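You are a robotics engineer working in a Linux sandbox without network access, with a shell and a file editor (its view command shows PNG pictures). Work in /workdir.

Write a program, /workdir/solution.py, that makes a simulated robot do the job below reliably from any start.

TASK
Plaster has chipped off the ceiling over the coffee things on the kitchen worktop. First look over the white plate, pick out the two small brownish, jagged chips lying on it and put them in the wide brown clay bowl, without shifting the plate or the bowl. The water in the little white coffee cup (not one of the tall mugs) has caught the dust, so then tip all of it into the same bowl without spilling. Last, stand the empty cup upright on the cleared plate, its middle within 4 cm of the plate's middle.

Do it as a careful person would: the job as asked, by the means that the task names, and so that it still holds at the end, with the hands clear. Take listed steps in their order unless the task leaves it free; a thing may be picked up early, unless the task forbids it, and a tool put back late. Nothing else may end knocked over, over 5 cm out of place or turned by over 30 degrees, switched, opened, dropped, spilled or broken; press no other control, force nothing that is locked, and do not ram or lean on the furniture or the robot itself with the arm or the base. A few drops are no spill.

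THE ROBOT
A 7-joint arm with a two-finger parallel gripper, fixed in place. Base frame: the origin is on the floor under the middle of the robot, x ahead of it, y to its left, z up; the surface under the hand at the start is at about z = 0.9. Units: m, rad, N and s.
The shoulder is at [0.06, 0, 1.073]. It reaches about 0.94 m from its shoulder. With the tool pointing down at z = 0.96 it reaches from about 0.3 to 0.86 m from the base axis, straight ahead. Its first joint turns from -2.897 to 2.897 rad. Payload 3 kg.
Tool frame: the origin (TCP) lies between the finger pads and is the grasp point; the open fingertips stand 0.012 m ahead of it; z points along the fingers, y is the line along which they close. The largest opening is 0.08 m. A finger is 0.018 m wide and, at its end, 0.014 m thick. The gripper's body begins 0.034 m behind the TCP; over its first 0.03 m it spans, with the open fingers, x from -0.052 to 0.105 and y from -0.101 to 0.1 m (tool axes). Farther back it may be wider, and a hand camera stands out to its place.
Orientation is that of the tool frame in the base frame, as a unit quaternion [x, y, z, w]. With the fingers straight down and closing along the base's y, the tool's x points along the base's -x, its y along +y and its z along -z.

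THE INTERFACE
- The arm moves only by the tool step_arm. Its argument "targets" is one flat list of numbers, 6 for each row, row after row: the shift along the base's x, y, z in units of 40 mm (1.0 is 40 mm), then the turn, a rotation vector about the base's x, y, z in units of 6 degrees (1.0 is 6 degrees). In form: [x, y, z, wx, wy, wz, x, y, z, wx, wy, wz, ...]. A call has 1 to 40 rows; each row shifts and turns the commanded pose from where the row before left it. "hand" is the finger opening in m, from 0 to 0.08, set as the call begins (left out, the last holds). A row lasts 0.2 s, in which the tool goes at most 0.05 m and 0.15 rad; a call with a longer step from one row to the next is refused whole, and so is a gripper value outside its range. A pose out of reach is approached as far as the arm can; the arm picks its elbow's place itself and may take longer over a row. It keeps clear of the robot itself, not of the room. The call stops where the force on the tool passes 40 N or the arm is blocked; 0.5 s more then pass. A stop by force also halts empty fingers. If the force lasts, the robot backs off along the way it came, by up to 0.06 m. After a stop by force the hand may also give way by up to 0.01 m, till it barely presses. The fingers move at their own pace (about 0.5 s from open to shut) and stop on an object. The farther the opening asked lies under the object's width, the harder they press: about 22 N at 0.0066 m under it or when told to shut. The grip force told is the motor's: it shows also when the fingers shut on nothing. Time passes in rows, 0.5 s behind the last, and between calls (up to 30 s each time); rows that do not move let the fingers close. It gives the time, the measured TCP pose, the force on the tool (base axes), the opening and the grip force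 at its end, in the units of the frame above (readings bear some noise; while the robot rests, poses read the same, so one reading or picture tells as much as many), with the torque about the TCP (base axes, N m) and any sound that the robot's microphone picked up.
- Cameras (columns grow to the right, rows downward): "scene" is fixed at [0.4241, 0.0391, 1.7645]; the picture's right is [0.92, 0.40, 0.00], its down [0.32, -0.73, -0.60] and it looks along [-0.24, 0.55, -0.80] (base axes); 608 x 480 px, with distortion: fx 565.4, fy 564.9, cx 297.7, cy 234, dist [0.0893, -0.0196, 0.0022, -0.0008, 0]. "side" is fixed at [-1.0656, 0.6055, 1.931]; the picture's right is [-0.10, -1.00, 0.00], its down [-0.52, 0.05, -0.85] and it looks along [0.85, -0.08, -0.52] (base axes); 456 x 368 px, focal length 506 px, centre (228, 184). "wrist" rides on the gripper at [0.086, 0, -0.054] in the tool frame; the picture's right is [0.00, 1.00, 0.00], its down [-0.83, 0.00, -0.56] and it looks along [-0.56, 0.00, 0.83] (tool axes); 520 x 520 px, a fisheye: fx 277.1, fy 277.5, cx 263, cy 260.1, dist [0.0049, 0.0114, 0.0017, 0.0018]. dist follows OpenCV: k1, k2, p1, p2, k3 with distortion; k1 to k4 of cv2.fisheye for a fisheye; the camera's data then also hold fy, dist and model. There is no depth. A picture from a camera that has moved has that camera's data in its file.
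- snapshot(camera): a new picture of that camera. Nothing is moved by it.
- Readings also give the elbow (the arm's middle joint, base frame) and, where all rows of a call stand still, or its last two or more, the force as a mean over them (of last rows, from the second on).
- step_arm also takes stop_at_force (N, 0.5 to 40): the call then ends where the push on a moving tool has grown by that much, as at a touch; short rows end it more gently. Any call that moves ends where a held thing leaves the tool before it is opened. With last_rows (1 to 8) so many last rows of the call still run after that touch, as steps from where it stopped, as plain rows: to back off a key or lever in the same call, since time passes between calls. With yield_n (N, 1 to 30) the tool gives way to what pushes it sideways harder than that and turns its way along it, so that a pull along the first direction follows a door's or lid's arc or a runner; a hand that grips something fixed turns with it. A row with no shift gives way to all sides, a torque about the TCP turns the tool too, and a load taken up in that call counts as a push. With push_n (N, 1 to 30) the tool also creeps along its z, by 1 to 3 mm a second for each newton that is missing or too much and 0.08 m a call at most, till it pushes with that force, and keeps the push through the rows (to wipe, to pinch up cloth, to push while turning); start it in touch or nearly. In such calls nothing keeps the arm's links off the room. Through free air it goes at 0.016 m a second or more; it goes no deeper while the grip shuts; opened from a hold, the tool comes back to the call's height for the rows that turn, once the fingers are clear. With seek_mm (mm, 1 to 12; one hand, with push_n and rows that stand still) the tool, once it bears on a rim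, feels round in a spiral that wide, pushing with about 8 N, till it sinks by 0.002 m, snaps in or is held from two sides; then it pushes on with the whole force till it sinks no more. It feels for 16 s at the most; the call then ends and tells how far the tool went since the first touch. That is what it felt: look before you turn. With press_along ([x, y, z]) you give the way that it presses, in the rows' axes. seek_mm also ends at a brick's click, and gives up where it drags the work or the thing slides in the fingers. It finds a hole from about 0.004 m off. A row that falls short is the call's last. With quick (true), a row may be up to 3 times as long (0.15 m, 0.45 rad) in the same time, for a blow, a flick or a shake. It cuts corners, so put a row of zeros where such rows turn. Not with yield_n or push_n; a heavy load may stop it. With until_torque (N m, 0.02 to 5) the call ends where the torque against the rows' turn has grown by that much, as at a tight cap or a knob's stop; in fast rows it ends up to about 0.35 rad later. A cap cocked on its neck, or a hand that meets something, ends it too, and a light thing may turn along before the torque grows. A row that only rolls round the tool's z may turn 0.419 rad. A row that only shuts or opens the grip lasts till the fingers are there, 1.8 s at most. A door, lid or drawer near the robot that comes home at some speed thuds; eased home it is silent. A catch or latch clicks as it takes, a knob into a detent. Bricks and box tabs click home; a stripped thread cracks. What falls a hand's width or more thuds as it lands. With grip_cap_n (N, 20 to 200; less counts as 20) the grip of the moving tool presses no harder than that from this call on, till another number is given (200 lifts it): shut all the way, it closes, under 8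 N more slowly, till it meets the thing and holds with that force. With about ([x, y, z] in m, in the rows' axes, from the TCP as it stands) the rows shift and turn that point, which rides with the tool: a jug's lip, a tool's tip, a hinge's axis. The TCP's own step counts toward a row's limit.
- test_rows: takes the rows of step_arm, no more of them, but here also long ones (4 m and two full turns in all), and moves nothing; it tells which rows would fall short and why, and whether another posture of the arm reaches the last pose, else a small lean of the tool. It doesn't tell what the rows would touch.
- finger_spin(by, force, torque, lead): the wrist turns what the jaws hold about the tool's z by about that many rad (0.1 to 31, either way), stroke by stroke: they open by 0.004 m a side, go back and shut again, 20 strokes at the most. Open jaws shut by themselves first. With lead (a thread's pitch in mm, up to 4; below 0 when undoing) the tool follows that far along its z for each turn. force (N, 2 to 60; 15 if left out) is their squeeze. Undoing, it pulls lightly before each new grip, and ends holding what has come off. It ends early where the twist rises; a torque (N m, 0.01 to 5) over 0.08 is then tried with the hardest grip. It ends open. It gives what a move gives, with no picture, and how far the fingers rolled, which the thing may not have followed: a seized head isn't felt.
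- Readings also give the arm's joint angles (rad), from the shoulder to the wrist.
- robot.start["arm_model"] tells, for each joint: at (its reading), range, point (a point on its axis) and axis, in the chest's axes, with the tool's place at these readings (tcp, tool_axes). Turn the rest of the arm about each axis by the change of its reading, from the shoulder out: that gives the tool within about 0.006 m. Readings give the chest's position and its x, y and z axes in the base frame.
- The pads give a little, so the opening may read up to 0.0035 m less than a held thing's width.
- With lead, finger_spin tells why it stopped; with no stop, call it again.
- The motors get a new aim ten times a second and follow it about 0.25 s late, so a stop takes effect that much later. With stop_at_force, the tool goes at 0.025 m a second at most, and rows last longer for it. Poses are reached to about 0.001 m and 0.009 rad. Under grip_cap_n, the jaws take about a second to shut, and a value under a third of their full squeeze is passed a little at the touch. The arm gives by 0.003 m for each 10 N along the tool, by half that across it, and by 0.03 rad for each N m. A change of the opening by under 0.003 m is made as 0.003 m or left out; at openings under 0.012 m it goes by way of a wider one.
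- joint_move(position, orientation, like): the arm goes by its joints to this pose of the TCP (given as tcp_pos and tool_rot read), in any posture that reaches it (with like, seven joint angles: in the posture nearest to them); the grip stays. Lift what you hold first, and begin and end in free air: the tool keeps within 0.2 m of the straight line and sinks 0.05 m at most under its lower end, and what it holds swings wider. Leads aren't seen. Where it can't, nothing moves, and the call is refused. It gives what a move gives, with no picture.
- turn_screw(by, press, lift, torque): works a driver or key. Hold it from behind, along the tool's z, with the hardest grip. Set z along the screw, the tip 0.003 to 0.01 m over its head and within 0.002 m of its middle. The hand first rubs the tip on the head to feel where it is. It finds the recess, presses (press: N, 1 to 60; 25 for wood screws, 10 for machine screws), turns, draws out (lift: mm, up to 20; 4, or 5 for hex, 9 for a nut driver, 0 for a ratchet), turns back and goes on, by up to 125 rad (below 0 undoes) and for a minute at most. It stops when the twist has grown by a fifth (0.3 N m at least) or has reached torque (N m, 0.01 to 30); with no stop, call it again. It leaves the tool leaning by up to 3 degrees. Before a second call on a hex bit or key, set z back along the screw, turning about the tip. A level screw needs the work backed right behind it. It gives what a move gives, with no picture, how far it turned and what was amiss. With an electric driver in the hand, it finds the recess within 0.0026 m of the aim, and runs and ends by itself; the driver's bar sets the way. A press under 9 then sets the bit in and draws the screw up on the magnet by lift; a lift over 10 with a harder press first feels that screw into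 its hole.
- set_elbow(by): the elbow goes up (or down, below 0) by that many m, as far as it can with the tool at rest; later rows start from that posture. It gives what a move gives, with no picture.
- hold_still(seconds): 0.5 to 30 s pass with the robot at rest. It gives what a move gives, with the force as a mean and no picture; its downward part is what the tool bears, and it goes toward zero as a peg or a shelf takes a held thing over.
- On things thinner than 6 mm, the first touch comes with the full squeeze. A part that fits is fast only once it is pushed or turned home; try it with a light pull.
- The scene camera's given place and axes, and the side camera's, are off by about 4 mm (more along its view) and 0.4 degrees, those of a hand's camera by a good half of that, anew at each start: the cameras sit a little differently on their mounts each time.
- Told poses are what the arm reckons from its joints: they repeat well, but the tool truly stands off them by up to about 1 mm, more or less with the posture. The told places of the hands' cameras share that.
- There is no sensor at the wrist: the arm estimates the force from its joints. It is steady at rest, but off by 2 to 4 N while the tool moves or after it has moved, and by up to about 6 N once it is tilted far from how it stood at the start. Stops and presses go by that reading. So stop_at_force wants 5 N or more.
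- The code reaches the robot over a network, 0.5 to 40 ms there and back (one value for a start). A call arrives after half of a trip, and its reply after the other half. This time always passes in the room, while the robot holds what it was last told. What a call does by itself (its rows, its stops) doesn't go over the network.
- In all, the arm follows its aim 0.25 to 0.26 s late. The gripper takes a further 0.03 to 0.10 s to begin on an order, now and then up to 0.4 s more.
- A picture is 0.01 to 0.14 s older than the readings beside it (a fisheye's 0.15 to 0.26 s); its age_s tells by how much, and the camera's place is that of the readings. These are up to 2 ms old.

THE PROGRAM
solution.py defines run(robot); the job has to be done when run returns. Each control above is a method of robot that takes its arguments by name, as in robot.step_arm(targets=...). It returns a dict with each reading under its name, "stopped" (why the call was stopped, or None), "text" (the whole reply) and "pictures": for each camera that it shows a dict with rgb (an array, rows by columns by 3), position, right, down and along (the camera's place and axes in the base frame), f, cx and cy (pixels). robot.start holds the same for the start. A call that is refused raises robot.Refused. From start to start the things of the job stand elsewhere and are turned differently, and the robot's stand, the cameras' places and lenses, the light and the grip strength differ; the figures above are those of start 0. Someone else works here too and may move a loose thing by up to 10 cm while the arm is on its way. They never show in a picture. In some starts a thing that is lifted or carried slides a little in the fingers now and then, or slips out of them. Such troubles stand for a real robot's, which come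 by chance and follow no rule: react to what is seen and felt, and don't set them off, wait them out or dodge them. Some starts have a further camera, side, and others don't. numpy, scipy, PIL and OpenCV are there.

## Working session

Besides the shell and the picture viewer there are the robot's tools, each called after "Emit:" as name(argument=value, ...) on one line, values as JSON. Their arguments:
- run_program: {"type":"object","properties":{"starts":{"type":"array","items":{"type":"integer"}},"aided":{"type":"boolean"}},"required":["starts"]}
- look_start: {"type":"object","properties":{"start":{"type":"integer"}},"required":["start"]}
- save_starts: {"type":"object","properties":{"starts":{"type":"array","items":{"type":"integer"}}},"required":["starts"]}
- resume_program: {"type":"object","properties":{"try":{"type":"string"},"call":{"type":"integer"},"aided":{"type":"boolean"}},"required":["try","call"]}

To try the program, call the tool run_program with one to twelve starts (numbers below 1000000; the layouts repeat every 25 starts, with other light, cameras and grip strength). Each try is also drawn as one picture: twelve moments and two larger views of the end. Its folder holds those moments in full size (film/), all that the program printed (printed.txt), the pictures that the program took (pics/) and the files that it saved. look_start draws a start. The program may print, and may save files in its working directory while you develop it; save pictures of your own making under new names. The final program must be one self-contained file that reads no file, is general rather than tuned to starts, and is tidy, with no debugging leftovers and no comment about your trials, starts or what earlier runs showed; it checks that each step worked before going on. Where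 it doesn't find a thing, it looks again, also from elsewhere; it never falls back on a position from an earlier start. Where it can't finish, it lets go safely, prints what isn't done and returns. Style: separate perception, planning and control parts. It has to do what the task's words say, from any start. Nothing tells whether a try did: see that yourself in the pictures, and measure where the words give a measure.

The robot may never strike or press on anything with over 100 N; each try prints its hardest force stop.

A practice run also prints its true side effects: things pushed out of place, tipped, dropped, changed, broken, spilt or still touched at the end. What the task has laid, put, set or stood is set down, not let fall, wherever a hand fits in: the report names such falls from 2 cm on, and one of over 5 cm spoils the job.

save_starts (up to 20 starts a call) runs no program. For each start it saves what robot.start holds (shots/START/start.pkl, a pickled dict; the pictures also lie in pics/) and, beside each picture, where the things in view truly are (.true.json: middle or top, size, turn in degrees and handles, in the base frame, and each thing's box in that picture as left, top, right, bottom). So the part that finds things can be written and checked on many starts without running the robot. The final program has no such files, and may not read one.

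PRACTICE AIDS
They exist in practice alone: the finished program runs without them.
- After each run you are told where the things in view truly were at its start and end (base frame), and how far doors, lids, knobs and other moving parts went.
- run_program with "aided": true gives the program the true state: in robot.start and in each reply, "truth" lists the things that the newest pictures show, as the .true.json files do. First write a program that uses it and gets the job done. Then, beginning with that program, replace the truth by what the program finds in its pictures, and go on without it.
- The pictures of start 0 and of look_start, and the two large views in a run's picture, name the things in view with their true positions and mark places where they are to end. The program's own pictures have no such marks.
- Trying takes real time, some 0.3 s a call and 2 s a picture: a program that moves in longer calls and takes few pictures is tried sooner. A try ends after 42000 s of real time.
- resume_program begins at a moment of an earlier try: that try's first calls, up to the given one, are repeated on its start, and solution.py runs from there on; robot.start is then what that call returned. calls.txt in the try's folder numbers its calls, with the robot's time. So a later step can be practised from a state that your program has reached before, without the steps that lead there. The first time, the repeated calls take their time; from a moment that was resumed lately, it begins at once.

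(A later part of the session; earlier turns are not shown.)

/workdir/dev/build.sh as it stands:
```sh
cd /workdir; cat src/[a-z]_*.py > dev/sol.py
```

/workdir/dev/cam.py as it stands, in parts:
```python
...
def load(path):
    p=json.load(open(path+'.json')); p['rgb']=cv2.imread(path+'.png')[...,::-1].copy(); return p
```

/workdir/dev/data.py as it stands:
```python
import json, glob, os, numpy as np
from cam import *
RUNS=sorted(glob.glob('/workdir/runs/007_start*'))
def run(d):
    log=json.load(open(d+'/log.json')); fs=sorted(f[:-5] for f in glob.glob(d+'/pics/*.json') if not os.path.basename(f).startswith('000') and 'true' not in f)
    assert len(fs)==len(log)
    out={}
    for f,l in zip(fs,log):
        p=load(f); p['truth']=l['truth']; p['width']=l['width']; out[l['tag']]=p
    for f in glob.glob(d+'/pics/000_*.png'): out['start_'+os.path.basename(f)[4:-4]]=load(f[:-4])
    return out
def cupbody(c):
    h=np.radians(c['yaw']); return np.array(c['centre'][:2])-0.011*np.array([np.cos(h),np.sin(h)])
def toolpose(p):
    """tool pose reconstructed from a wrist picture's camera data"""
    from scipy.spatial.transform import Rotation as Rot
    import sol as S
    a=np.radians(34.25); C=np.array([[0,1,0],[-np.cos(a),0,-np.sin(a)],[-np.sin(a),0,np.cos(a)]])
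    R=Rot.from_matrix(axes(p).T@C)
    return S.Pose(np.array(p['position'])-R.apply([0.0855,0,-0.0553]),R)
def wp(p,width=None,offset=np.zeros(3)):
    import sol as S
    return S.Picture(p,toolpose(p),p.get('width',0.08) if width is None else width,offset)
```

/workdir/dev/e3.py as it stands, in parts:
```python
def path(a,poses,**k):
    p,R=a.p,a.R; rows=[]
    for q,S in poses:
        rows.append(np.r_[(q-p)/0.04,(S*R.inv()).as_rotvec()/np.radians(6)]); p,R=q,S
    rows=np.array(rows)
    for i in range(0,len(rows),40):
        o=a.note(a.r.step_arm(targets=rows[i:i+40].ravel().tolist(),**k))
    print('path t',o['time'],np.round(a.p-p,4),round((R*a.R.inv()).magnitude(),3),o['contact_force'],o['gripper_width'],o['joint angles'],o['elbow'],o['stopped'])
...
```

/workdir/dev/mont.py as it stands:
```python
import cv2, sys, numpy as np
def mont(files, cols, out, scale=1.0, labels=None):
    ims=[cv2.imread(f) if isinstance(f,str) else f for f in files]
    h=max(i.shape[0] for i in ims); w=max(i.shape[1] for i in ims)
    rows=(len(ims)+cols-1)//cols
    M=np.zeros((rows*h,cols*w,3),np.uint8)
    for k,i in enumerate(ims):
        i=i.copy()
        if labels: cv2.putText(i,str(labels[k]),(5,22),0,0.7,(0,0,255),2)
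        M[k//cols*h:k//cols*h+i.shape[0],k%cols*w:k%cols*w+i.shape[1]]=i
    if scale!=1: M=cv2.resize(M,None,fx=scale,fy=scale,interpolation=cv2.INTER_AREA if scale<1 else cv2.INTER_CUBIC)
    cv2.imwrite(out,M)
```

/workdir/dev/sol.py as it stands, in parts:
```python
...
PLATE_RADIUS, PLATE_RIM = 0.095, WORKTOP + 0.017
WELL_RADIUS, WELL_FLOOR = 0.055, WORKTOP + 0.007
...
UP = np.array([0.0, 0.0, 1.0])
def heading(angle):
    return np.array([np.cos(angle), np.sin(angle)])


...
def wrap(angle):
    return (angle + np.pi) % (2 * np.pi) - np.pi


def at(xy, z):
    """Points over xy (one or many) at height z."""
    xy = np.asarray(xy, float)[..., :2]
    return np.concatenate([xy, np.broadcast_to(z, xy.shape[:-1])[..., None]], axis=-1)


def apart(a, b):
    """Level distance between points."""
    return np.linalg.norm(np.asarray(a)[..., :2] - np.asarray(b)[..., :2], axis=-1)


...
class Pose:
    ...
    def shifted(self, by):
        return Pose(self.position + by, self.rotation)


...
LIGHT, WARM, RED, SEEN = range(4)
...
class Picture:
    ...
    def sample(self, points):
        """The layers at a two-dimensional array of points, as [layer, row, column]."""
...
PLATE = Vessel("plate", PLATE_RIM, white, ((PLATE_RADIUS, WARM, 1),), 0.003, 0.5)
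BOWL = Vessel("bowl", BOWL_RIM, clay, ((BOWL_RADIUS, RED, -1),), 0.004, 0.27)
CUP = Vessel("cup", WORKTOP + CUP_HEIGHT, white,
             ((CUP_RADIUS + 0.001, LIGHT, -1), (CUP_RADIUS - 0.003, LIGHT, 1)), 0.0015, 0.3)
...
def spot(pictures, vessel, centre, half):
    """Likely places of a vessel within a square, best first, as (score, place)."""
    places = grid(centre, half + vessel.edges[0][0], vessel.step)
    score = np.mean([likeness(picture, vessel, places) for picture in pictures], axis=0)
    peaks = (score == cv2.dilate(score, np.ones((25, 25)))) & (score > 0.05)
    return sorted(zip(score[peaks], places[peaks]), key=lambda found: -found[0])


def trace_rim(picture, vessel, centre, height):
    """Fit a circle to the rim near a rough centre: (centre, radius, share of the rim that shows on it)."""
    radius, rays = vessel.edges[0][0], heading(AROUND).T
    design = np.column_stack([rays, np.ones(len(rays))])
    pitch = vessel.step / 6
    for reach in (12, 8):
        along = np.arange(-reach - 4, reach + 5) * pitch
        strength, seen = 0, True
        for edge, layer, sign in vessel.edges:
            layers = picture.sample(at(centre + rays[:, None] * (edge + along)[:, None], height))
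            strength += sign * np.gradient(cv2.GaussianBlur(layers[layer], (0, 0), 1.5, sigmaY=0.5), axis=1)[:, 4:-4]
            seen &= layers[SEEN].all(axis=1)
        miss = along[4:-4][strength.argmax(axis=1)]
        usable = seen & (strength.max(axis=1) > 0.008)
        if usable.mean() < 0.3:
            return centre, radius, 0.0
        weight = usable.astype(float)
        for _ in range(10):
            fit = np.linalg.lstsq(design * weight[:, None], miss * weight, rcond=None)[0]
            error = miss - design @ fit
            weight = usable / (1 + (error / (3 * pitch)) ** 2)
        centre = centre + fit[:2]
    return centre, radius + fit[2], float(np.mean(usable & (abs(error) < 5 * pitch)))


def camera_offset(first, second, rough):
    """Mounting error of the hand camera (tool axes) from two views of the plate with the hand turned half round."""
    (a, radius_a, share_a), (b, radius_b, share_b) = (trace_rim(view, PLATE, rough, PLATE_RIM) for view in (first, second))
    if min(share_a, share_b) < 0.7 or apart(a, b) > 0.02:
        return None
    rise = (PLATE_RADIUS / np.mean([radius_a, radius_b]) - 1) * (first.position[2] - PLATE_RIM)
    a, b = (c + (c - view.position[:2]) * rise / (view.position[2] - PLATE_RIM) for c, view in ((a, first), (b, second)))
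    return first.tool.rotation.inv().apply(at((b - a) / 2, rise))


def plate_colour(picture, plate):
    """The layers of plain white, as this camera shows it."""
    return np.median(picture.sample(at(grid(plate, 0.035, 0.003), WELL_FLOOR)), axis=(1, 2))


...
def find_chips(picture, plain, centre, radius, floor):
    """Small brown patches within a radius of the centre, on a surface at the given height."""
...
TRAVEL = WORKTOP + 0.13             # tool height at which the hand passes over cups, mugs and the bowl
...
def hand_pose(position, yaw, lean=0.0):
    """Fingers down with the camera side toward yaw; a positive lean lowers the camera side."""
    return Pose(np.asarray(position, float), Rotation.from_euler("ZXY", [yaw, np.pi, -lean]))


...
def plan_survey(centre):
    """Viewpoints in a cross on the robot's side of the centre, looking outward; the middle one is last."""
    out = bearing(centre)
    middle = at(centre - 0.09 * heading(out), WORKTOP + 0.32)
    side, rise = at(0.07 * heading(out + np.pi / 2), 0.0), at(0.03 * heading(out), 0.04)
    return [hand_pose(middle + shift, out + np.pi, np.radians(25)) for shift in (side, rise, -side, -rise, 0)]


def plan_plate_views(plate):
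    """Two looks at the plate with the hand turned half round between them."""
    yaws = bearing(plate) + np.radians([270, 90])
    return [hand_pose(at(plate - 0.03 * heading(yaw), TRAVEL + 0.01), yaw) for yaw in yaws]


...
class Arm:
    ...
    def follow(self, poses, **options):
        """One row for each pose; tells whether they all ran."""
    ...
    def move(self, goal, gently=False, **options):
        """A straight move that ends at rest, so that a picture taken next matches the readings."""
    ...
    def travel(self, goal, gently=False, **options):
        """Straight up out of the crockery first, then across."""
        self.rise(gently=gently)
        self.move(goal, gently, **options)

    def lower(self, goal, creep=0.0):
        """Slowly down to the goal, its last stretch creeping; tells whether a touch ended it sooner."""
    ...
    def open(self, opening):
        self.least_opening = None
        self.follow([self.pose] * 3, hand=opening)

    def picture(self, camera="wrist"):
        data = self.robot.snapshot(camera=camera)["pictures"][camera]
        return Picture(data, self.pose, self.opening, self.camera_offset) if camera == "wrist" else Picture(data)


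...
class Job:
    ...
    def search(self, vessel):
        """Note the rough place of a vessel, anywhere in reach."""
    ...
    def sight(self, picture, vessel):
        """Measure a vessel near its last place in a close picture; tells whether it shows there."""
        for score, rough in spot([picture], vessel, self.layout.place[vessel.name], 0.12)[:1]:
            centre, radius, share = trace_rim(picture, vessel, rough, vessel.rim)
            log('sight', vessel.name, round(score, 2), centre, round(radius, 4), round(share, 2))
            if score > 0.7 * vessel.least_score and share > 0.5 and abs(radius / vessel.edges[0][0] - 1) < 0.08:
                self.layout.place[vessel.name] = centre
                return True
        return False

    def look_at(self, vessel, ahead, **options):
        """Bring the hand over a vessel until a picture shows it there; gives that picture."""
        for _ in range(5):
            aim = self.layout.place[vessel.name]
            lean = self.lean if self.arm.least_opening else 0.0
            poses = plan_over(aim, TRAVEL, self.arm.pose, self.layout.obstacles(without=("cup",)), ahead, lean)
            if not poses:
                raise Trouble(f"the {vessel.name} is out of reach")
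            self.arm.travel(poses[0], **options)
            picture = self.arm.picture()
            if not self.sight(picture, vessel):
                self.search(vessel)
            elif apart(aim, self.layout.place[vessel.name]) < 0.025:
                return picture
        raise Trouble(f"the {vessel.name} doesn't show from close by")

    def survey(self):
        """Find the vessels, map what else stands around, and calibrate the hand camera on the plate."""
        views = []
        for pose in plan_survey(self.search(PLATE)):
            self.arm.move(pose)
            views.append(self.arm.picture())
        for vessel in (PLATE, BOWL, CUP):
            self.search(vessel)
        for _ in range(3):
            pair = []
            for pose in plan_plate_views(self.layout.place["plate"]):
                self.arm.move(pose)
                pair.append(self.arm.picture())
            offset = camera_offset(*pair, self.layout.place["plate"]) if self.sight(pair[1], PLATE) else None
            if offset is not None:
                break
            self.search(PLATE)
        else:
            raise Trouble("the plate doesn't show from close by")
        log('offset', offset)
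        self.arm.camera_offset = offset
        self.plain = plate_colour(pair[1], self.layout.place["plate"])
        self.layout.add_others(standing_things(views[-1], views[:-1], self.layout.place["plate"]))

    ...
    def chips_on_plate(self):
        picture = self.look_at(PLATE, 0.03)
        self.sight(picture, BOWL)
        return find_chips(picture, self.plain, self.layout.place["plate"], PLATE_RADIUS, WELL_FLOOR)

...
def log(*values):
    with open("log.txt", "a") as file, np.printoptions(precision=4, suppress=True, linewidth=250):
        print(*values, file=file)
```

View /workdir/runs/008_start200/film.png

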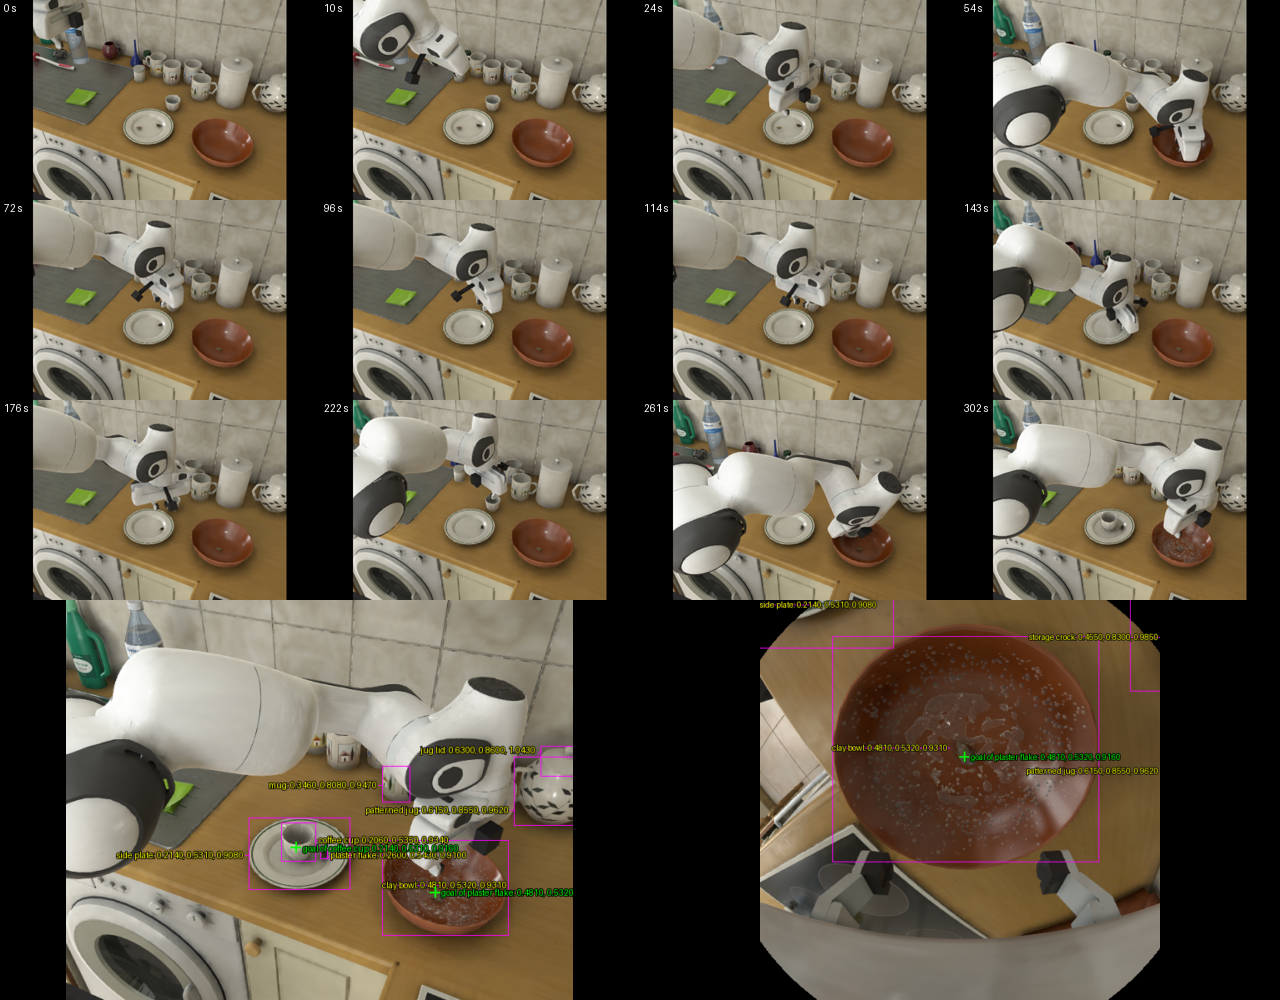

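```bash
cd /workdir; cat > dev/lg.sh <<'E'
# compact log view: lg.sh RUN_DIR
sed -e 's/ q \[[^]]*\]//; s/ el \[[^]]*\]//; s/stopped in row \([0-9]*\): the force on the tool changed.*/TOUCH r\1/; s/stopped in row \([0-9]*\): the force on the tool passed.*/FORCE r\1/; s/array//g; s/np.float64//g; s/\([0-9]\.[0-9]\{4\}\)[0-9]*/\1/g' $1/log.txt | cut -c1-200
E
sh dev/lg.sh runs/008_start200 | grep -E -A1 "^chip|TOUCH|FORCE" | grep -E "^chip|TOUCH|FORCE|rows 6" | tail -n +9; echo; sh dev/lg.sh runs/008_start216 | grep -E -A1 "^chip|TOUCH|FORCE" | grep -E "^chip|TOUCH|FORCE|rows 6"; echo;  sed -n '/^in bowl/,$p' runs/008_start200/log.txt | sed -e 's/np.float64//g; s/stopped in row \([0-9]*\): the force on the tool changed.*/TOUCH r\1/' | cut -c1-210; grep FORCE -c runs/008_start200/log.txt; grep "passed its" runs/008_start200/log.txt | head -1 | cut -c150-
```

```text
  rows 6 [0.2469, 0.5545, 0.9256] err [-0.1  0.   2.6] F [-1.2, -0.8, 7.1] w 0.0002 
chip [0.26   0.5433] twist 159.9999 open 0.0243 gap 0.0151
  rows 18 [0.2602, 0.5438, 0.9242] err [0.3 0.3 8.2] F [-1.6, 0.0, 2.6] w 0.0244 TOUCH r13
  rows 6 [0.2597, 0.5435, 0.9258] err [-0.5 -0.3  1.6] F [-1.5, -0.2, 5.1] w 0.0 
chip [0.2554 0.5488] twist 190.0000 open 0.0230 gap 0.0124
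  rows 18 [0.2556, 0.5483, 0.9255] err [ 0.2 -0.5  9.5] F [-0.4, 1.2, 1.5] w 0.0239 TOUCH r12
  rows 10 [0.2552, 0.5497, 0.9256] err [-0.2  0.9  9.6] F [-1.2, 0.5, 1.4] w 0.0239 TOUCH r5
  rows 10 [0.255, 0.5482, 0.9252] err [-0.4 -0.6  9.2] F [-0.4, 0.5, 1.3] w 0.0239 TOUCH r5
  rows 10 [0.2564, 0.5489, 0.9257] err [1.  0.1 9.7] F [-0.5, 1.1, 1.6] w 0.0239 TOUCH r5
  rows 6 [0.2554, 0.5486, 0.9257] err [-1.  -0.3  0. ] F [-1.1, 1.6, 0.0] w 0.0 
chip [0.2539 0.5503] twist 175.0 open 0.0254 gap 0.0154
  rows 18 [0.2533, 0.5506, 0.9245] err [-0.3  0.2  8.5] F [-2.1, 0.0, 3.0] w 0.026 TOUCH r14
  rows 6 [0.2534, 0.5508, 0.9256] err [0.1 0.2 1.1] F [-1.2, 0.1, 4.7] w 0.0 
chip [0.2528 0.5507] twist 340.0 open 0.0250 gap 0.0118
  rows 18 [0.2528, 0.5509, 0.9231] err [ 0.3 -0.   7.1] F [-1.5, 0.8, 2.2] w 0.0251 TOUCH r15
  rows 6 [0.2529, 0.551, 0.9258] err [0.1 0.1 2.7] F [-1.7, -1.2, 5.6] w 0.0 FORCE r2
chip [0.2649 0.5383] twist 150.0 open 0.0249 gap 0.0049
  rows 18 [0.265, 0.5391, 0.9256] err [0.2 0.6 9.6] F [-0.5, 0.8, 3.2] w 0.0251 TOUCH r12
  rows 10 [0.2652, 0.5383, 0.9257] err [ 0.4 -0.2  9.7] F [-0.3, 0.4, 3.6] w 0.0251 TOUCH r4
  rows 10 [0.2636, 0.5382, 0.925] err [-1.2 -0.3  9. ] F [-1.2, 0.5, 3.5] w 0.0251 TOUCH r4
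  rows 10 [0.2652, 0.539, 0.9253] err [0.4 0.5 9.3] F [-1.7, 0.3, 3.0] w 0.0251 TOUCH r4
  rows 6 [0.2655, 0.5387, 0.9257] err [ 0.3 -0.3  0.4] F [-0.3, 1.0, 4.2] w 0.0 
chip [0.2616 0.5367] twist 244.9999 open 0.0263 gap 0.0156
  rows 18 [0.2612, 0.5362, 0.9255] err [-0.  -0.1  9.5] F [-1.7, 0.9, 2.2] w 0.0251 TOUCH r12
  rows 10 [0.2611, 0.5365, 0.9254] err [-0.1  0.2  9.4] F [-1.9, -0.3, 2.0] w 0.0248 TOUCH r4
  rows 10 [0.2615, 0.5364, 0.9253] err [0.3 0.1 9.3] F [-1.6, 1.0, 1.3] w 0.0251 TOUCH r5
  rows 10 [0.2609, 0.5369, 0.9257] err [-0.3  0.6  9.7] F [-1.6, 1.1, 2.5] w 0.0251 TOUCH r5
  rows 6 [0.2607, 0.536, 0.9255] err [-0.2 -0.9 -0.2] F [-2.0, 1.9, 1.0] w 0.0 
chip [0.2605 0.5433] twist 360.0 open 0.0242 gap 0.0069
  rows 18 [0.2604, 0.5437, 0.925] err [0.1 0.3 9. ] F [-1.9, -0.8, 3.0] w 0.023 TOUCH r13
  rows 10 [0.2604, 0.5435, 0.9249] err [0.1 0.1 8.9] F [-2.2, -0.2, 1.9] w 0.023 TOUCH r4
  rows 6 [0.2604, 0.5434, 0.9255] err [ 0.  -0.1  0.6] F [0.0, 0.6, 1.5] w 0.0085 FORCE r1
  rows 18 [0.2143, 0.5302, 0.9471] err [-0.4 -0.4  7.1] F [0.7, 1.6, 2.6] w 0.0575 TOUCH r12

chip [0.1822 0.5598] twist 125.0000 open 0.0243 gap 0.0208
  rows 18 [0.1828, 0.5594, 0.9204] err [0.3 0.2 4.4] F [0.1, 1.5, 0.9] w 0.0246 TOUCH r18
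  rows 6 [0.1828, 0.5592, 0.9204] err [ 0.  -0.2  0. ] F [0.1, 1.6, 0.4] w 0.0149 
chip [0.2444 0.6011] twist 130.0 open 0.0224 gap 0.0330
  rows 6 [0.2441, 0.6008, 1.0299] err [-0.3 -0.2 -0.1] F [0.0, 1.2, 0.0] w 0.0227 
  rows 18 [0.2443, 0.6017, 0.9207] err [-0.1  0.7  4.7] F [-0.1, 0.8, 1.1] w 0.0227 TOUCH r18
  rows 6 [0.2446, 0.602, 0.9236] err [0.3 0.3 2.9] F [0.5, -0.7, 4.6] w 0.0041 

in bowl [array([0.4787, 0.531 ])]
  rows 11 [0.2371, 0.6214, 1.0304] err [0.  0.1 0.4] F [-0.6, 0.2, 0.7] w 0.08 q [0.663, 0.419, 0.73, 1.728, -0.312, 1.107, -2.754] el [0.1721, 0.1568, 1.3363] 
sight cup 0.75 [0.2524 0.6714] 0.0309 0.97
handle 84.0 0.3239893332123757 grasp [444.0106  18.    ] twist 369.99999999999994 gap 0.02179817520127313
  rows 8 [0.2527, 0.6716, 1.0296] err [ 0.3  0.2 -0.4] F [0.3, 0.5, 2.1] w 0.08 q [0.997, 0.908, 0.642, 0.874, -0.489, 1.803, -3.133] el [0.1761, 0.2701, 1.2161] 
sight cup 0.48 [0.2522 0.6699] 0.0326 0.74
  rows 19 [0.2519, 0.6712, 0.9391] err [-0.5 -0.2  0.1] F [1.1, 1.2, 2.8] w 0.08 q [0.935, 0.929, 0.637, 1.094, -0.506, 1.578, -3.089] el [0.194, 0.2651, 1.2089] 
  rows 6 [0.252, 0.6712, 0.9391] err [0.1 0.  0. ] F [1.2, 1.4, 2.9] w 0.0575 q [0.935, 0.929, 0.637, 1.094, -0.506, 1.578, -3.089] el [0.194, 0.2651, 1.2089] 
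  rows 9 [0.252, 0.6715, 1.0303] err [0.  0.3 0.3] F [0.2, 1.1, -0.9] w 0.0575 q [0.983, 0.888, 0.648, 0.913, -0.485, 1.777, -3.126] el [0.1778, 0.2661, 1.2209] 
  rows 69 [0.2266, 0.5808, 1.0298] err [-0.1 -0.2 -0.3] F [-0.7, 0.1, 0.0] w 0.0575 q [0.827, 0.094, 0.461, 2.178, 0.026, 0.567, -0.204] el [0.103, 0.101, 1.3811] 
  rows 69 [0.2123, 0.5316, 1.03] err [-0.4  0.7  0. ] F [-0.3, 1.4, -0.3] w 0.0575 q [0.963, 0.08, 0.422, 2.093, -0.398, 1.038, 1.88] el [0.0899, 0.1021, 1.3821] 
  rows 18 [0.4403, 0.5529, 1.03] err [ 0.8 -0.2  0. ] F [-0.9, 0.6, 0.4] w 0.0575 q [0.899, 0.447, 0.182, 1.567, -0.415, 1.22, 1.895] el [0.179, 0.1729, 1.3228] 
sight bowl 0.26 [0.4814 0.531 ] 0.0975 0.69
pour twist 89.86679374206881 True [(0.988), (0.981), (0.975), (0.973), (0.98), (0.987), (0.993), (1.013), (1.045)] 0.011388253736023719
  rows 3 [0.4394, 0.5515, 1.0306] err [-0.5  0.4  0.6] F [-0.8, 1.0, 0.2] w 0.0575 q [0.897, 0.442, 0.182, 1.574, -0.415, 1.218, 1.895] el [0.178, 0.1719, 1.324] 
  rows 5 [0.4399, 0.5509, 0.9882] err [-0.  -0.2  0.2] F [-0.2, 1.3, 1.2] w 0.0575 q [0.897, 0.478, 0.173, 1.625, -0.435, 1.134, 1.927] el [0.1851, 0.1788, 1.3158] 
  rows 32 [0.4389, 0.5522, 0.9706] err [0.  0.2 0.2] F [-1.0, 1.0, 1.2] w 0.0575 q [0.541, 0.508, 0.4, 1.695, 0.236, 0.99, 1.435] el [0.2321, 0.141, 1.3121] 
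  rows 40 [0.4538, 0.5403, 0.9925] err [ 0.6 -0.3 -0.5] F [-3.8, -0.6, 1.1] w 0.0575 q [0.175, 0.768, 0.637, 1.569, 0.827, 1.339, 1.021] el [0.3148, 0.0948, 1.254] 
  rows 39 [0.4655, 0.5306, 1.0458] err [-0.8  0.4  0.3] F [-4.7, -0.3, -0.8] w 0.0575 q [0.042, 0.953, 0.766, 1.496, 1.065, 1.59, 0.986] el [0.3491, 0.0691, 1.2079] 
  rows 25 [0.4401, 0.5512, 0.9887] err [0.2 0.1 0.7] F [-0.6, 1.8, -1.2] w 0.0575 q [0.911, 0.478, 0.155, 1.625, -0.419, 1.129, 1.92] el [0.1828, 0.18, 1.3162] 
  rows 5 [0.4405, 0.5511, 1.029] err [ 0.4 -0.1 -1. ] F [0.4, 2.2, 0.9] w 0.0575 q [0.909, 0.44, 0.162, 1.578, -0.4, 1.21, 1.888] el [0.1771, 0.173, 1.324] 
  rows 9 [0.2481, 0.5131, 1.0299] err [-0.6 -0.3 -0.1] F [0.6, 1.0, -1.1] w 0.0575 q [1.014, 0.075, 0.298, 2.089, -0.382, 1.073, 1.969] el [0.093, 0.1, 1.382] 
sight plate 0.6 [0.2147 0.5306] 0.095 0.76
  rows 4 [0.2146, 0.5311, 1.0307] err [-0.1  0.5  0.7] F [-0.1, 0.9, 1.8] w 0.0575 q [1.051, 0.11, 0.333, 2.04, -0.374, 1.115, 2.028] el [0.0921, 0.1111, 1.379] 
  rows 6 [0.2151, 0.5305, 0.981] err [ 0.4 -0.1 -0. ] F [-0.3, -0.1, 0.7] w 0.0575 q [1.192, 0.166, 0.182, 2.098, -0.403, 1.0, 2.072] el [0.0948, 0.128, 1.3711] 
  rows 18 [0.2143, 0.5302, 0.9471] err [-0.4 -0.4  7.1] F [0.7, 1.6, 2.6] w 0.0575 q [1.384, 0.213, -0.021, 2.126, -0.386, 0.916, 2.077] el [0.089, 0.1451, 1.364] TOUCH r12
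  rows 3 [0.2143, 0.5303, 0.9471] err [0.  0.1 0. ] F [0.0, 1.7, 1.8] w 0.0796 q [1.386, 0.218, -0.021, 2.119, -0.387, 0.927, 2.079] el [0.089, 0.1458, 1.3639] 
  rows 8 [0.2142, 0.5299, 1.0302] err [-0.1 -0.4  0.2] F [-1.0, 1.0, 0.3] w 0.0796 q [1.377, 0.103, 0.002, 2.046, -0.349, 1.108, 2.012] el [0.0821, 0.1121, 1.3792] 
  rows 6 [0.2688, 0.5045, 1.0297] err [ 0.3  0.4 -0.3] F [-0.8, 0.5, 2.2] w 0.0796 q [1.241, 0.037, -0.065, 2.136, 0.01, 0.965, 1.63] el [0.0948, 0.087, 1.386] 
sight plate 0.71 [0.2137 0.5307] 0.095 0.84
  rows 10 [0.4944, 0.5234, 1.0301] err [-0.2 -0.5  0.1] F [-2.5, 1.2, 1.2] w 0.0796 q [1.047, 0.449, -0.204, 1.56, 0.096, 1.145, 1.312] el [0.18, 0.1729, 1.3232] 
sight bowl 0.4 [0.4792 0.5327] 0.098 0.92
0
9] stopped in row 1: the force on the tool passed its limit at 40 N (the readings are from after the stop); the commanded pose is now the measured one
```

```bash
cd /workdir; ls runs/008_start216/pics | grep wrist.png | tr '\n' ' '; python3 - <<'E'
import sys; sys.path.insert(0,'dev')
from mont import *; from data import *; import glob
fs=sorted(glob.glob('runs/008_start216/pics/*wrist.png'))[-5:]
ims=[]
for f in fs:
    im=cv2.imread(f); ims.append(cv2.resize(im[230:390,183:343],None,fx=2,fy=2,interpolation=cv2.INTER_CUBIC))
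for n in ('030','032','035','037','045'):
    im=cv2.imread(f'runs/004_start0/pics/{n}_wrist.png'); ims.append(cv2.resize(im[270:430,183:343],None,fx=2,fy=2,interpolation=cv2.INTER_CUBIC))
mont(ims,5,'v/a.png',1)
E
```

```text
000_wrist.png 003_wrist.png 006_wrist.png 008_wrist.png 010_wrist.png 012_wrist.png 018_wrist.png 021_wrist.png 024_wrist.png 027_wrist.png 034_wrist.png 042_wrist.png 046_wrist.png 053_wrist.png 
```

View /workdir/v/a.png

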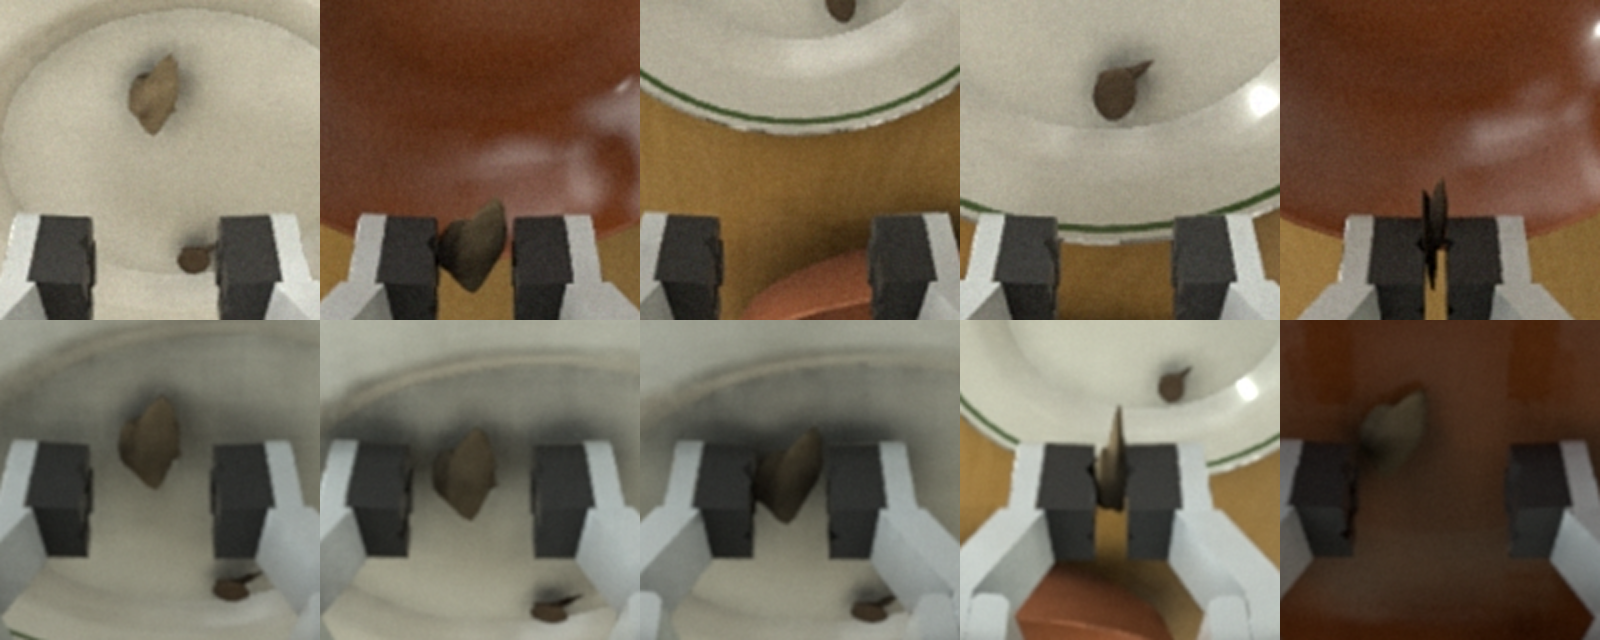

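```bash
cd /workdir; cat > dev/p_common.py <<'E'

def setup(robot):
    job = Job(robot); arm = job.arm
    job.search(PLATE); job.search(BOWL); job.search(CUP)
    arm.move(plan_survey(job.layout.place['plate'])[-1])
    pair = []
    for pose in plan_plate_views(job.layout.place["plate"]):
        arm.move(pose); pair.append(arm.picture())
    arm.camera_offset = camera_offset(*pair, job.layout.place["plate"])
    job.plain = plate_colour(pair[1], job.layout.place["plate"])
    return job, arm

def note(*values):
    with open("note.txt", "a") as file, np.printoptions(precision=4, suppress=True, linewidth=250):
        print(*values, file=file)

def touch(arm, xy, yaw, opening, top=0.936):
    arm.follow([Pose(at(arm.pose.position, max(top, arm.pose.position[2])), arm.pose.rotation)])
    arm.move(hand_pose(at(xy, top), yaw), hand=opening)
    arm.follow([hand_pose(at(xy, z), yaw) for z in [0.932, *np.arange(0.928, 0.914, -0.001)]], stop_at_force=5)
    return arm.pose.position[2]
E
cat > dev/p1.py <<'E'

def run(robot):
    job, arm = setup(robot)
    chips = sorted(job.chips_on_plate(), key=lambda c: c.centre[0]); plate = job.layout.place['plate']
    dark = chips[1].centre; note('dark', dark - plate, 'tan', chips[0].centre - plate)
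    arm.move(hand_pose(at(plate, TRAVEL), np.pi)); arm.move(hand_pose(at(plate + [0.015, -0.025], 0.95), np.pi), hand=0.0)
    for r in (0.02, 0.034, 0.038, 0.042, 0.046, 0.05, 0.054, 0.058, 0.064):
        note('floor, outer edge at', r + 0.014, round(touch(arm, plate + [0, -r], np.pi, 0.0), 4))
    for shift in (0, -0.004):
        for opening in (0.021, 0.027):
            note('shift', shift, 'open', opening, [(y, round(float(touch(arm, dark + [shift, 0], np.pi + np.radians(y), opening)), 4)) for y in (-15, 0, 10, 20, 30, 42)])
    note([c.centre - plate for c in job.chips_on_plate()])
E
cat dev/sol.py dev/p_common.py dev/p1.py > solution.py
```

```text
(no output)
```

Emit:
run_program(starts=[216], aided=true)

```text
start 216: the program ran to its end; ended at 204 s after 114 calls; force stops 0; side effects: none; picture: runs/009_start216/film.png
truly, at the start (base frame, m): plaster flake middle [0.179, 0.561, 0.91], turned 0.0 degrees; clay bowl middle [0.454, 0.657, 0.931], turned 167.0 degrees; plaster flake middle [0.24, 0.6, 0.91], turned 1.0 degrees; coffee cup middle [0.048, 0.573, 0.926], turned 17.0 degrees; side plate middle [0.21, 0.58, 0.908], turned 0.0 degrees; cleaning cloth middle [-0.14, 0.629, 0.905], its own corners [[-0.184, 0.575, 0.903], [-0.179, 0.573, 0.905], [-0.177, 0.574, 0.906], [-0.182, 0.577, 0.909]], 27% lying open
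truly, at the end (base frame, m): plaster flake middle [0.179, 0.561, 0.91], turned 0.0 degrees; clay bowl middle [0.454, 0.657, 0.931], turned 167.0 degrees; plaster flake middle [0.243, 0.598, 0.91], turned 24.0 degrees; coffee cup middle [0.048, 0.573, 0.926], turned 17.0 degrees; side plate middle [0.21, 0.581, 0.908], turned 0.0 degrees; mug middle [0.346, 0.858, 0.947], turned 10.0 degrees; mug middle [0.175, 0.931, 0.947], turned 80.0 degrees; cream pot middle [0.025, 0.865, 0.933], turned 0.0 degrees; crock lid middle [0.455, 0.88, 1.086], turned 0.0 degrees; storage crock middle [0.455, 0.88, 0.985], turned 0.0 degrees; mug middle [0.275, 0.949, 0.947], turned -20.0 degrees; mug middle [0.069, 0.953, 0.947], turned 170.0 degrees; cleaning cloth middle [-0.14, 0.629, 0.905], its own corners [[-0.184, 0.575, 0.903], [-0.179, 0.573, 0.905], [-0.177, 0.574, 0.906], [-0.182, 0.577, 0.909]], 27% lying open; oven timer dial middle [0.456, 0.33, 0.785], turned to -0.0 degrees (shut 0.0, open 270.0)
truly, parts that move: oven timer dial turns from 0 (shut) to 270 (open) degrees: -0 at the start, -0 to -0 on the way, -0 at the end
```

```bash
cd /workdir; cat $(ls -d runs/* | tail -1)/note.txt
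```

```text
dark [0.034  0.0193] tan [-0.028  -0.0214]
floor, outer edge at 0.034 0.9203
floor, outer edge at 0.048 0.9205
floor, outer edge at 0.052 0.9202
floor, outer edge at 0.056 0.9204
floor, outer edge at 0.06 0.9213
floor, outer edge at 0.064 0.9224
floor, outer edge at 0.068 0.9233
floor, outer edge at 0.07200000000000001 0.9241
floor, outer edge at 0.078 0.9258
shift 0 open 0.021 [(-15, 0.9225), (0, 0.9215), (10, 0.921), (20, 0.9203), (30, 0.9203), (42, 0.9211)]
shift 0 open 0.027 [(-15, 0.9228), (0, 0.9218), (10, 0.9218), (20, 0.9211), (30, 0.9206), (42, 0.9211)]
shift -0.004 open 0.021 [(-15, 0.9214), (0, 0.9209), (10, 0.9206), (20, 0.9203), (30, 0.9204), (42, 0.9204)]
shift -0.004 open 0.027 [(-15, 0.9218), (0, 0.9213), (10, 0.9215), (20, 0.9206), (30, 0.9203), (42, 0.9204)]
[array([-0.0285, -0.0203]), array([0.0358, 0.0198])]
```

```bash
cd /workdir; cat > dev/p2.py <<'E'

def long_axis(chip):
    a = np.radians(np.arange(0, 180, 5)); return a[np.argmin([np.ptp(chip.outline @ heading(x + np.pi / 2)) for x in a])]

def run(robot):
    job, arm = setup(robot)
    for trial, (z, mode) in enumerate([(0.9232, 'step'), (0.9242, 'step'), (0.9225, 'step'), (0.9232, 'step'), (0.9242, 'step'), (0.9225, 'step'), (0.9215, 'step'), (0.9235, 'step'), (0.9205, 'step'), (0.9205, 'step')]):
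        arm.camera_offset, plate = arm.camera_offset, job.layout.place['plate']
        arm.travel(hand_pose(at(plate + [0.03, 0], TRAVEL), np.pi))
        pic = arm.picture()
        chips = find_chips(pic, job.plain, plate, 0.09, WELL_FLOOR)
        chip = min(chips, key=lambda c: pic.sample(at(c.centre, 0.91)[None, None])[LIGHT][0, 0])
        yaw = np.pi + wrap(2 * long_axis(chip)) / 2
        arm.move(hand_pose(at(chip.centre, 0.94), yaw), hand=0.024)
        arm.lower(hand_pose(at(chip.centre, z), yaw), creep=0.005)
        out = [round(arm.pose.position[2], 4)]
        for w in (0.021, 0.018, 0.015, 0.012, 0.0):
            arm.follow([arm.pose] * (1 if w else 4), hand=w, grip_cap_n=20)
            out.append((arm.opening, round(float(arm.pose.position[2]), 4), arm.reading['gripper_force'], 'STOP' if arm.reading['stopped'] else ''))
        arm.move(arm.pose.shifted(0.012 * UP))
        note(trial, z, chip.centre - plate, round(np.degrees(yaw)), out, 'lifted', arm.opening)
        if arm.opening > 0.002:
            arm.move(hand_pose(at(plate + [0.02, 0.01], 0.932), np.pi)); arm.move(hand_pose(at(plate + [0.02, 0.01], 0.925), np.pi))
        arm.open(0.024)
E
cat dev/sol.py dev/p_common.py dev/p2.py > solution.py
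```

```text
(no output)
```

Emit:
run_program(starts=[216], aided=true)

```text
start 216: the program crashed; ended at 20 s after 10 calls; force stops 0; side effects: none; picture: runs/010_start216/film.png
truly, at the start (base frame, m): plaster flake middle [0.179, 0.561, 0.91], turned 0.0 degrees; clay bowl middle [0.454, 0.657, 0.931], turned 167.0 degrees; plaster flake middle [0.24, 0.6, 0.91], turned 1.0 degrees; coffee cup middle [0.048, 0.573, 0.926], turned 17.0 degrees; side plate middle [0.21, 0.58, 0.908], turned 0.0 degrees; cleaning cloth middle [-0.14, 0.629, 0.905], its own corners [[-0.184, 0.575, 0.903], [-0.179, 0.573, 0.905], [-0.177, 0.574, 0.906], [-0.182, 0.577, 0.909]], 27% lying open
truly, at the end (base frame, m): plaster flake middle [0.179, 0.561, 0.91], turned 0.0 degrees; clay bowl middle [0.454, 0.657, 0.931], turned 167.0 degrees; plaster flake middle [0.24, 0.6, 0.91], turned 1.0 degrees; coffee cup middle [0.048, 0.573, 0.926], turned 17.0 degrees; side plate middle [0.21, 0.58, 0.908], turned 0.0 degrees; mug middle [0.346, 0.858, 0.947], turned 10.0 degrees; mug middle [0.175, 0.931, 0.947], turned 80.0 degrees; cream pot middle [0.025, 0.865, 0.933], turned 0.0 degrees; crock lid middle [0.455, 0.88, 1.086], turned 0.0 degrees; storage crock middle [0.455, 0.88, 0.985], turned 0.0 degrees; mug middle [0.275, 0.949, 0.947], turned -20.0 degrees; cleaning cloth middle [-0.14, 0.629, 0.905], its own corners [[-0.184, 0.575, 0.903], [-0.179, 0.573, 0.905], [-0.177, 0.574, 0.906], [-0.182, 0.577, 0.909]], 27% lying open; mug middle [0.069, 0.953, 0.947], turned 170.0 degrees; oven timer dial middle [0.456, 0.33, 0.785], turned to -0.0 degrees (shut 0.0, open 270.0)
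truly, parts that move: oven timer dial turns from 0 (shut) to 270 (open) degrees: -0 at the start, -0 to -0 on the way, -0 at the end
Traceback (most recent call last):
  File "solution.py", line 840, in run
    pic = arm.picture()
  File "solution.py", line 586, in picture
    return Picture(data, self.pose, self.opening, self.camera_offset) if camera == "wrist" else Picture(data)
           ~~~~~~~^^^^^^^^^^^^^^^^^^^^^^^^^^^^^^^^^^^^^^^^^^^^^^^^^^^
  File "solution.py", line 86, in __init__
    self.position += tool.rotation.apply(offset)
                     ~~~~~~~~~~~~~~~~~~~^^^^^^^^
  File "scipy/spatial/transform/_rotation.pyx", line 2579, in scipy.spatial.transform._rotation.Rotation.apply
IndexError: tuple index out of range
```

```bash
cd /workdir; cat $(ls -d runs/* | tail -1)/note.txt | sed "s/np.float64//g; s/, ''//g"
```

```text
cat: runs/010_start216/note.txt: No such file or directory
```

```bash
cd /workdir; sh dev/lg.sh runs/010_start216 | head -4; python3 - <<'E'
import sys,glob; sys.path.insert(0,'dev')
from data import *; import sol as S
for f in sorted(glob.glob('runs/010_start216/pics/*wrist.png'))[1:3]:
    P=wp(load(f[:-4])); print(S.spot([P],S.PLATE,(0.21,0.58),0.12)[:1],S.trace_rim(P,S.PLATE,np.array([0.219,0.582]),S.PLATE_RIM),S.trace_rim(P,S.PLATE,np.array([0.21,0.58]),S.PLATE_RIM))
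E
```

```text
search plate 0.7891 [0.201 0.582]
search bowl 0.3328 [0.448 0.656]
search cup 0.4108 [0.027  0.5715]
  rows 19 [0.1799, 0.4941, 1.2203] err [ 0.1 -0.4  0.3] F [-1.3, 0.5, 1.4] w 0.0799 
[(np.float32(0.85710555), array([0.207, 0.583]))] (array([0.20920365, 0.58316044]), np.float64(0.09459979110495617), 0.8888888888888888) (array([0.20753594, 0.58338895]), np.float64(0.09453852483431405), 1.0)
[(np.float32(0.8511293), array([0.213, 0.577]))] (array([0.21238164, 0.57847026]), np.float64(0.09462202321196149), 1.0) (array([0.21245925, 0.57844893]), np.float64(0.09456196390463058), 1.0)
```

```bash
cd /workdir; python3 - <<'E'
import re
s=open('src/b_perception.py').read()
a=s.index('def camera_offset'); b=s.index('def plate_colour')
s=s[:a]+'''def measure(picture, vessel, near):
    """(centre, radius) of a vessel in a close picture, or None if it doesn't show near that place."""
    for score, rough in spot([picture], vessel, near, 0.12)[:1]:
        centre, radius, share = trace_rim(picture, vessel, rough)
        log('measure', vessel.name, round(score, 2), centre, round(radius, 4), round(share, 2))
        if score > 0.7 * vessel.least_score and share > 0.5 and abs(radius / vessel.edges[0][0] - 1) < 0.08:
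            return centre, radius
    return None


def camera_offset(views, near):
    """Mounting error of the hand camera (tool axes) from two views of the plate with the hand turned half round."""
    rims = [measure(view, PLATE, near) for view in views]
    if None in rims or apart(rims[0][0], rims[1][0]) > 0.02:
        return None
    stretch = PLATE_RADIUS / np.mean([radius for _, radius in rims]) - 1
    a, b = (centre + (centre - view.position[:2]) * stretch for (centre, _), view in zip(rims, views))
    return views[0].tool.rotation.inv().apply(at((b - a) / 2, stretch * (views[0].position[2] - PLATE_RIM)))


'''+s[b:]
s=s.replace("def trace_rim(picture, vessel, centre, height):","def trace_rim(picture, vessel, centre):").replace("(edge + along)[:, None], height))","(edge + along)[:, None], vessel.rim))")
open('src/b_perception.py','w').write(s)
s=open('src/e_job.py').read()
a=s.index('        for score, rough in spot([picture], vessel, self.layout'); b=s.index('    def look_at')
s=s[:a]+'''        rim = measure(picture, vessel, self.layout.place[vessel.name])
        if rim:
            self.layout.place[vessel.name] = rim[0]
        return rim is not None

'''+s[b:]
s=s.replace('''camera_offset(*pair, self.layout.place["plate"]) if self.sight(pair[1], PLATE) else None''','''camera_offset(pair, self.layout.place["plate"])''')
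open('src/e_job.py','w').write(s)
E
sed -i 's/camera_offset(\*pair,/camera_offset(pair,/' dev/p_common.py; sed -i 's/^    job.plain = plate_colour/    job.sight(arm.picture(), PLATE)\n&/' dev/p_common.py
sh dev/build.sh; cat dev/sol.py dev/p_common.py dev/p2.py > solution.py
```

```text
(no output)
```

Emit:
run_program(starts=[216], aided=true)

```text
start 216: the program ran to its end; ended at 227 s after 138 calls; force stops 1, the hardest at 40 N; side effects: none; picture: runs/011_start216/film.png
truly, at the start (base frame, m): plaster flake middle [0.179, 0.561, 0.91], turned 0.0 degrees; clay bowl middle [0.454, 0.657, 0.931], turned 167.0 degrees; plaster flake middle [0.24, 0.6, 0.91], turned 1.0 degrees; coffee cup middle [0.048, 0.573, 0.926], turned 17.0 degrees; side plate middle [0.21, 0.58, 0.908], turned 0.0 degrees; cleaning cloth middle [-0.14, 0.629, 0.905], its own corners [[-0.184, 0.575, 0.903], [-0.179, 0.573, 0.905], [-0.177, 0.574, 0.906], [-0.182, 0.577, 0.909]], 27% lying open
truly, at the end (base frame, m): plaster flake middle [0.176, 0.56, 0.91], turned 1.0 degrees; clay bowl middle [0.454, 0.657, 0.931], turned 167.0 degrees; plaster flake middle [0.233, 0.59, 0.91], turned -154.0 degrees; coffee cup middle [0.048, 0.573, 0.926], turned 17.0 degrees; side plate middle [0.207, 0.579, 0.908], turned 1.0 degrees; mug middle [0.346, 0.858, 0.947], turned 10.0 degrees; mug middle [0.175, 0.931, 0.947], turned 80.0 degrees; cream pot middle [0.025, 0.865, 0.933], turned 0.0 degrees; mug middle [0.275, 0.949, 0.947], turned -20.0 degrees; storage crock middle [0.455, 0.88, 0.985], turned 0.0 degrees; oven timer dial middle [0.456, 0.33, 0.785], turned to -0.0 degrees (shut 0.0, open 270.0); cleaning cloth middle [-0.14, 0.629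, 0.905], its own corners [[-0.184, 0.575, 0.903], [-0.179, 0.573, 0.905], [-0.177, 0.574, 0.906], [-0.182, 0.577, 0.909]], 27% lying open; mug middle [0.069, 0.953, 0.947], turned 170.0 degrees; crock lid middle [0.455, 0.88, 1.086], turned 0.0 degrees
truly, parts that move: oven timer dial turns from 0 (shut) to 270 (open) degrees: -0 at the start, -0 to -0 on the way, -0 at the end
```

```bash
cd /workdir; cat $(ls -d runs/* | tail -1)/note.txt | sed "s/np.float64//g; s/, ''//g"
```

```text
0 0.9232 [0.0343 0.0191] 190 [(0.9229), (0.0205, 0.923, 0.2), (0.0175, 0.923, 0.0), (0.0146, 0.923, 0.2), (0.0119, 0.9237, 0.1), (0.0, 0.9253, 0.0)] lifted 0.0
1 0.9242 [0.0313 0.0086] 205 [(0.924), (0.0211, 0.9241, 0.0), (0.0181, 0.9241, 0.1), (0.0151, 0.9241, 0.1), (0.0119, 0.9241, 0.0), (0.0, 0.9261, 0.0)] lifted 0.0
2 0.9225 [0.0322 0.0092] 215 [(0.923), (0.0211, 0.9231, 0.1), (0.0181, 0.9231, 0.1), (0.0151, 0.9231, 0.2), (0.0122, 0.9234, 0.3), (0.0054, 0.9269, 22.2)] lifted 0.0019
3 0.9232 [0.0303 0.0175] 245 [(0.9234), (0.0208, 0.9234, 0.1), (0.0178, 0.9234, 0.0), (0.0149, 0.9234, 0.1), (0.0119, 0.9237, 0.8), (0.0, 0.926, 0.1)] lifted 0.0
4 0.9242 [0.0318 0.0183] 255 [(0.9245), (0.0211, 0.9245, 0.0), (0.0181, 0.9245, 0.1), (0.0151, 0.9245, 0.1), (0.0119, 0.9245, 0.1), (0.0, 0.9261, 1.0)] lifted 0.0
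5 0.9225 [0.0322 0.0188] 265 [(0.9229), (0.0211, 0.9226, 0.6), (0.0181, 0.9226, 0.0), (0.0151, 0.9226, 0.1), (0.0097, 0.9242, 1.9), (0.0057, 0.9268, 18.5)] lifted 0.0
6 0.9215 [0.0245 0.0269] 90 [(0.9226), (0.0211, 0.9225, 0.1), (0.0181, 0.9225, 0.0), (0.0151, 0.9223, 0.2), (0.0103, 0.924, 7.8), (0.0054, 0.9272, 16.5)] lifted 0.0043
7 0.9235 [0.02   0.0065] 205 [(0.9232), (0.0213, 0.9232, 0.1), (0.0184, 0.9232, 0.1), (0.0154, 0.9232, 0.0), (0.0124, 0.9234, 0.6), (0.0, 0.9257, 2.2)] lifted 0.0
8 0.9205 [0.0201 0.0051] 210 [(0.9206), (0.0211, 0.9205, 0.0), (0.0181, 0.9205, 0.1), (0.0151, 0.9205, 0.0), (0.0081, 0.9251, 0.4, 'STOP'), (0.0043, 0.9233, 17.1)] lifted 0.0043
9 0.9205 [0.0219 0.0034] 200 [(0.9204), (0.0213, 0.9202, 0.0), (0.0184, 0.9202, 0.0), (0.0154, 0.9202, 0.2), (0.0119, 0.9253, 0.8, 'STOP'), (0.0081, 0.9259, 0.4, 'STOP')] lifted 0.0081
```

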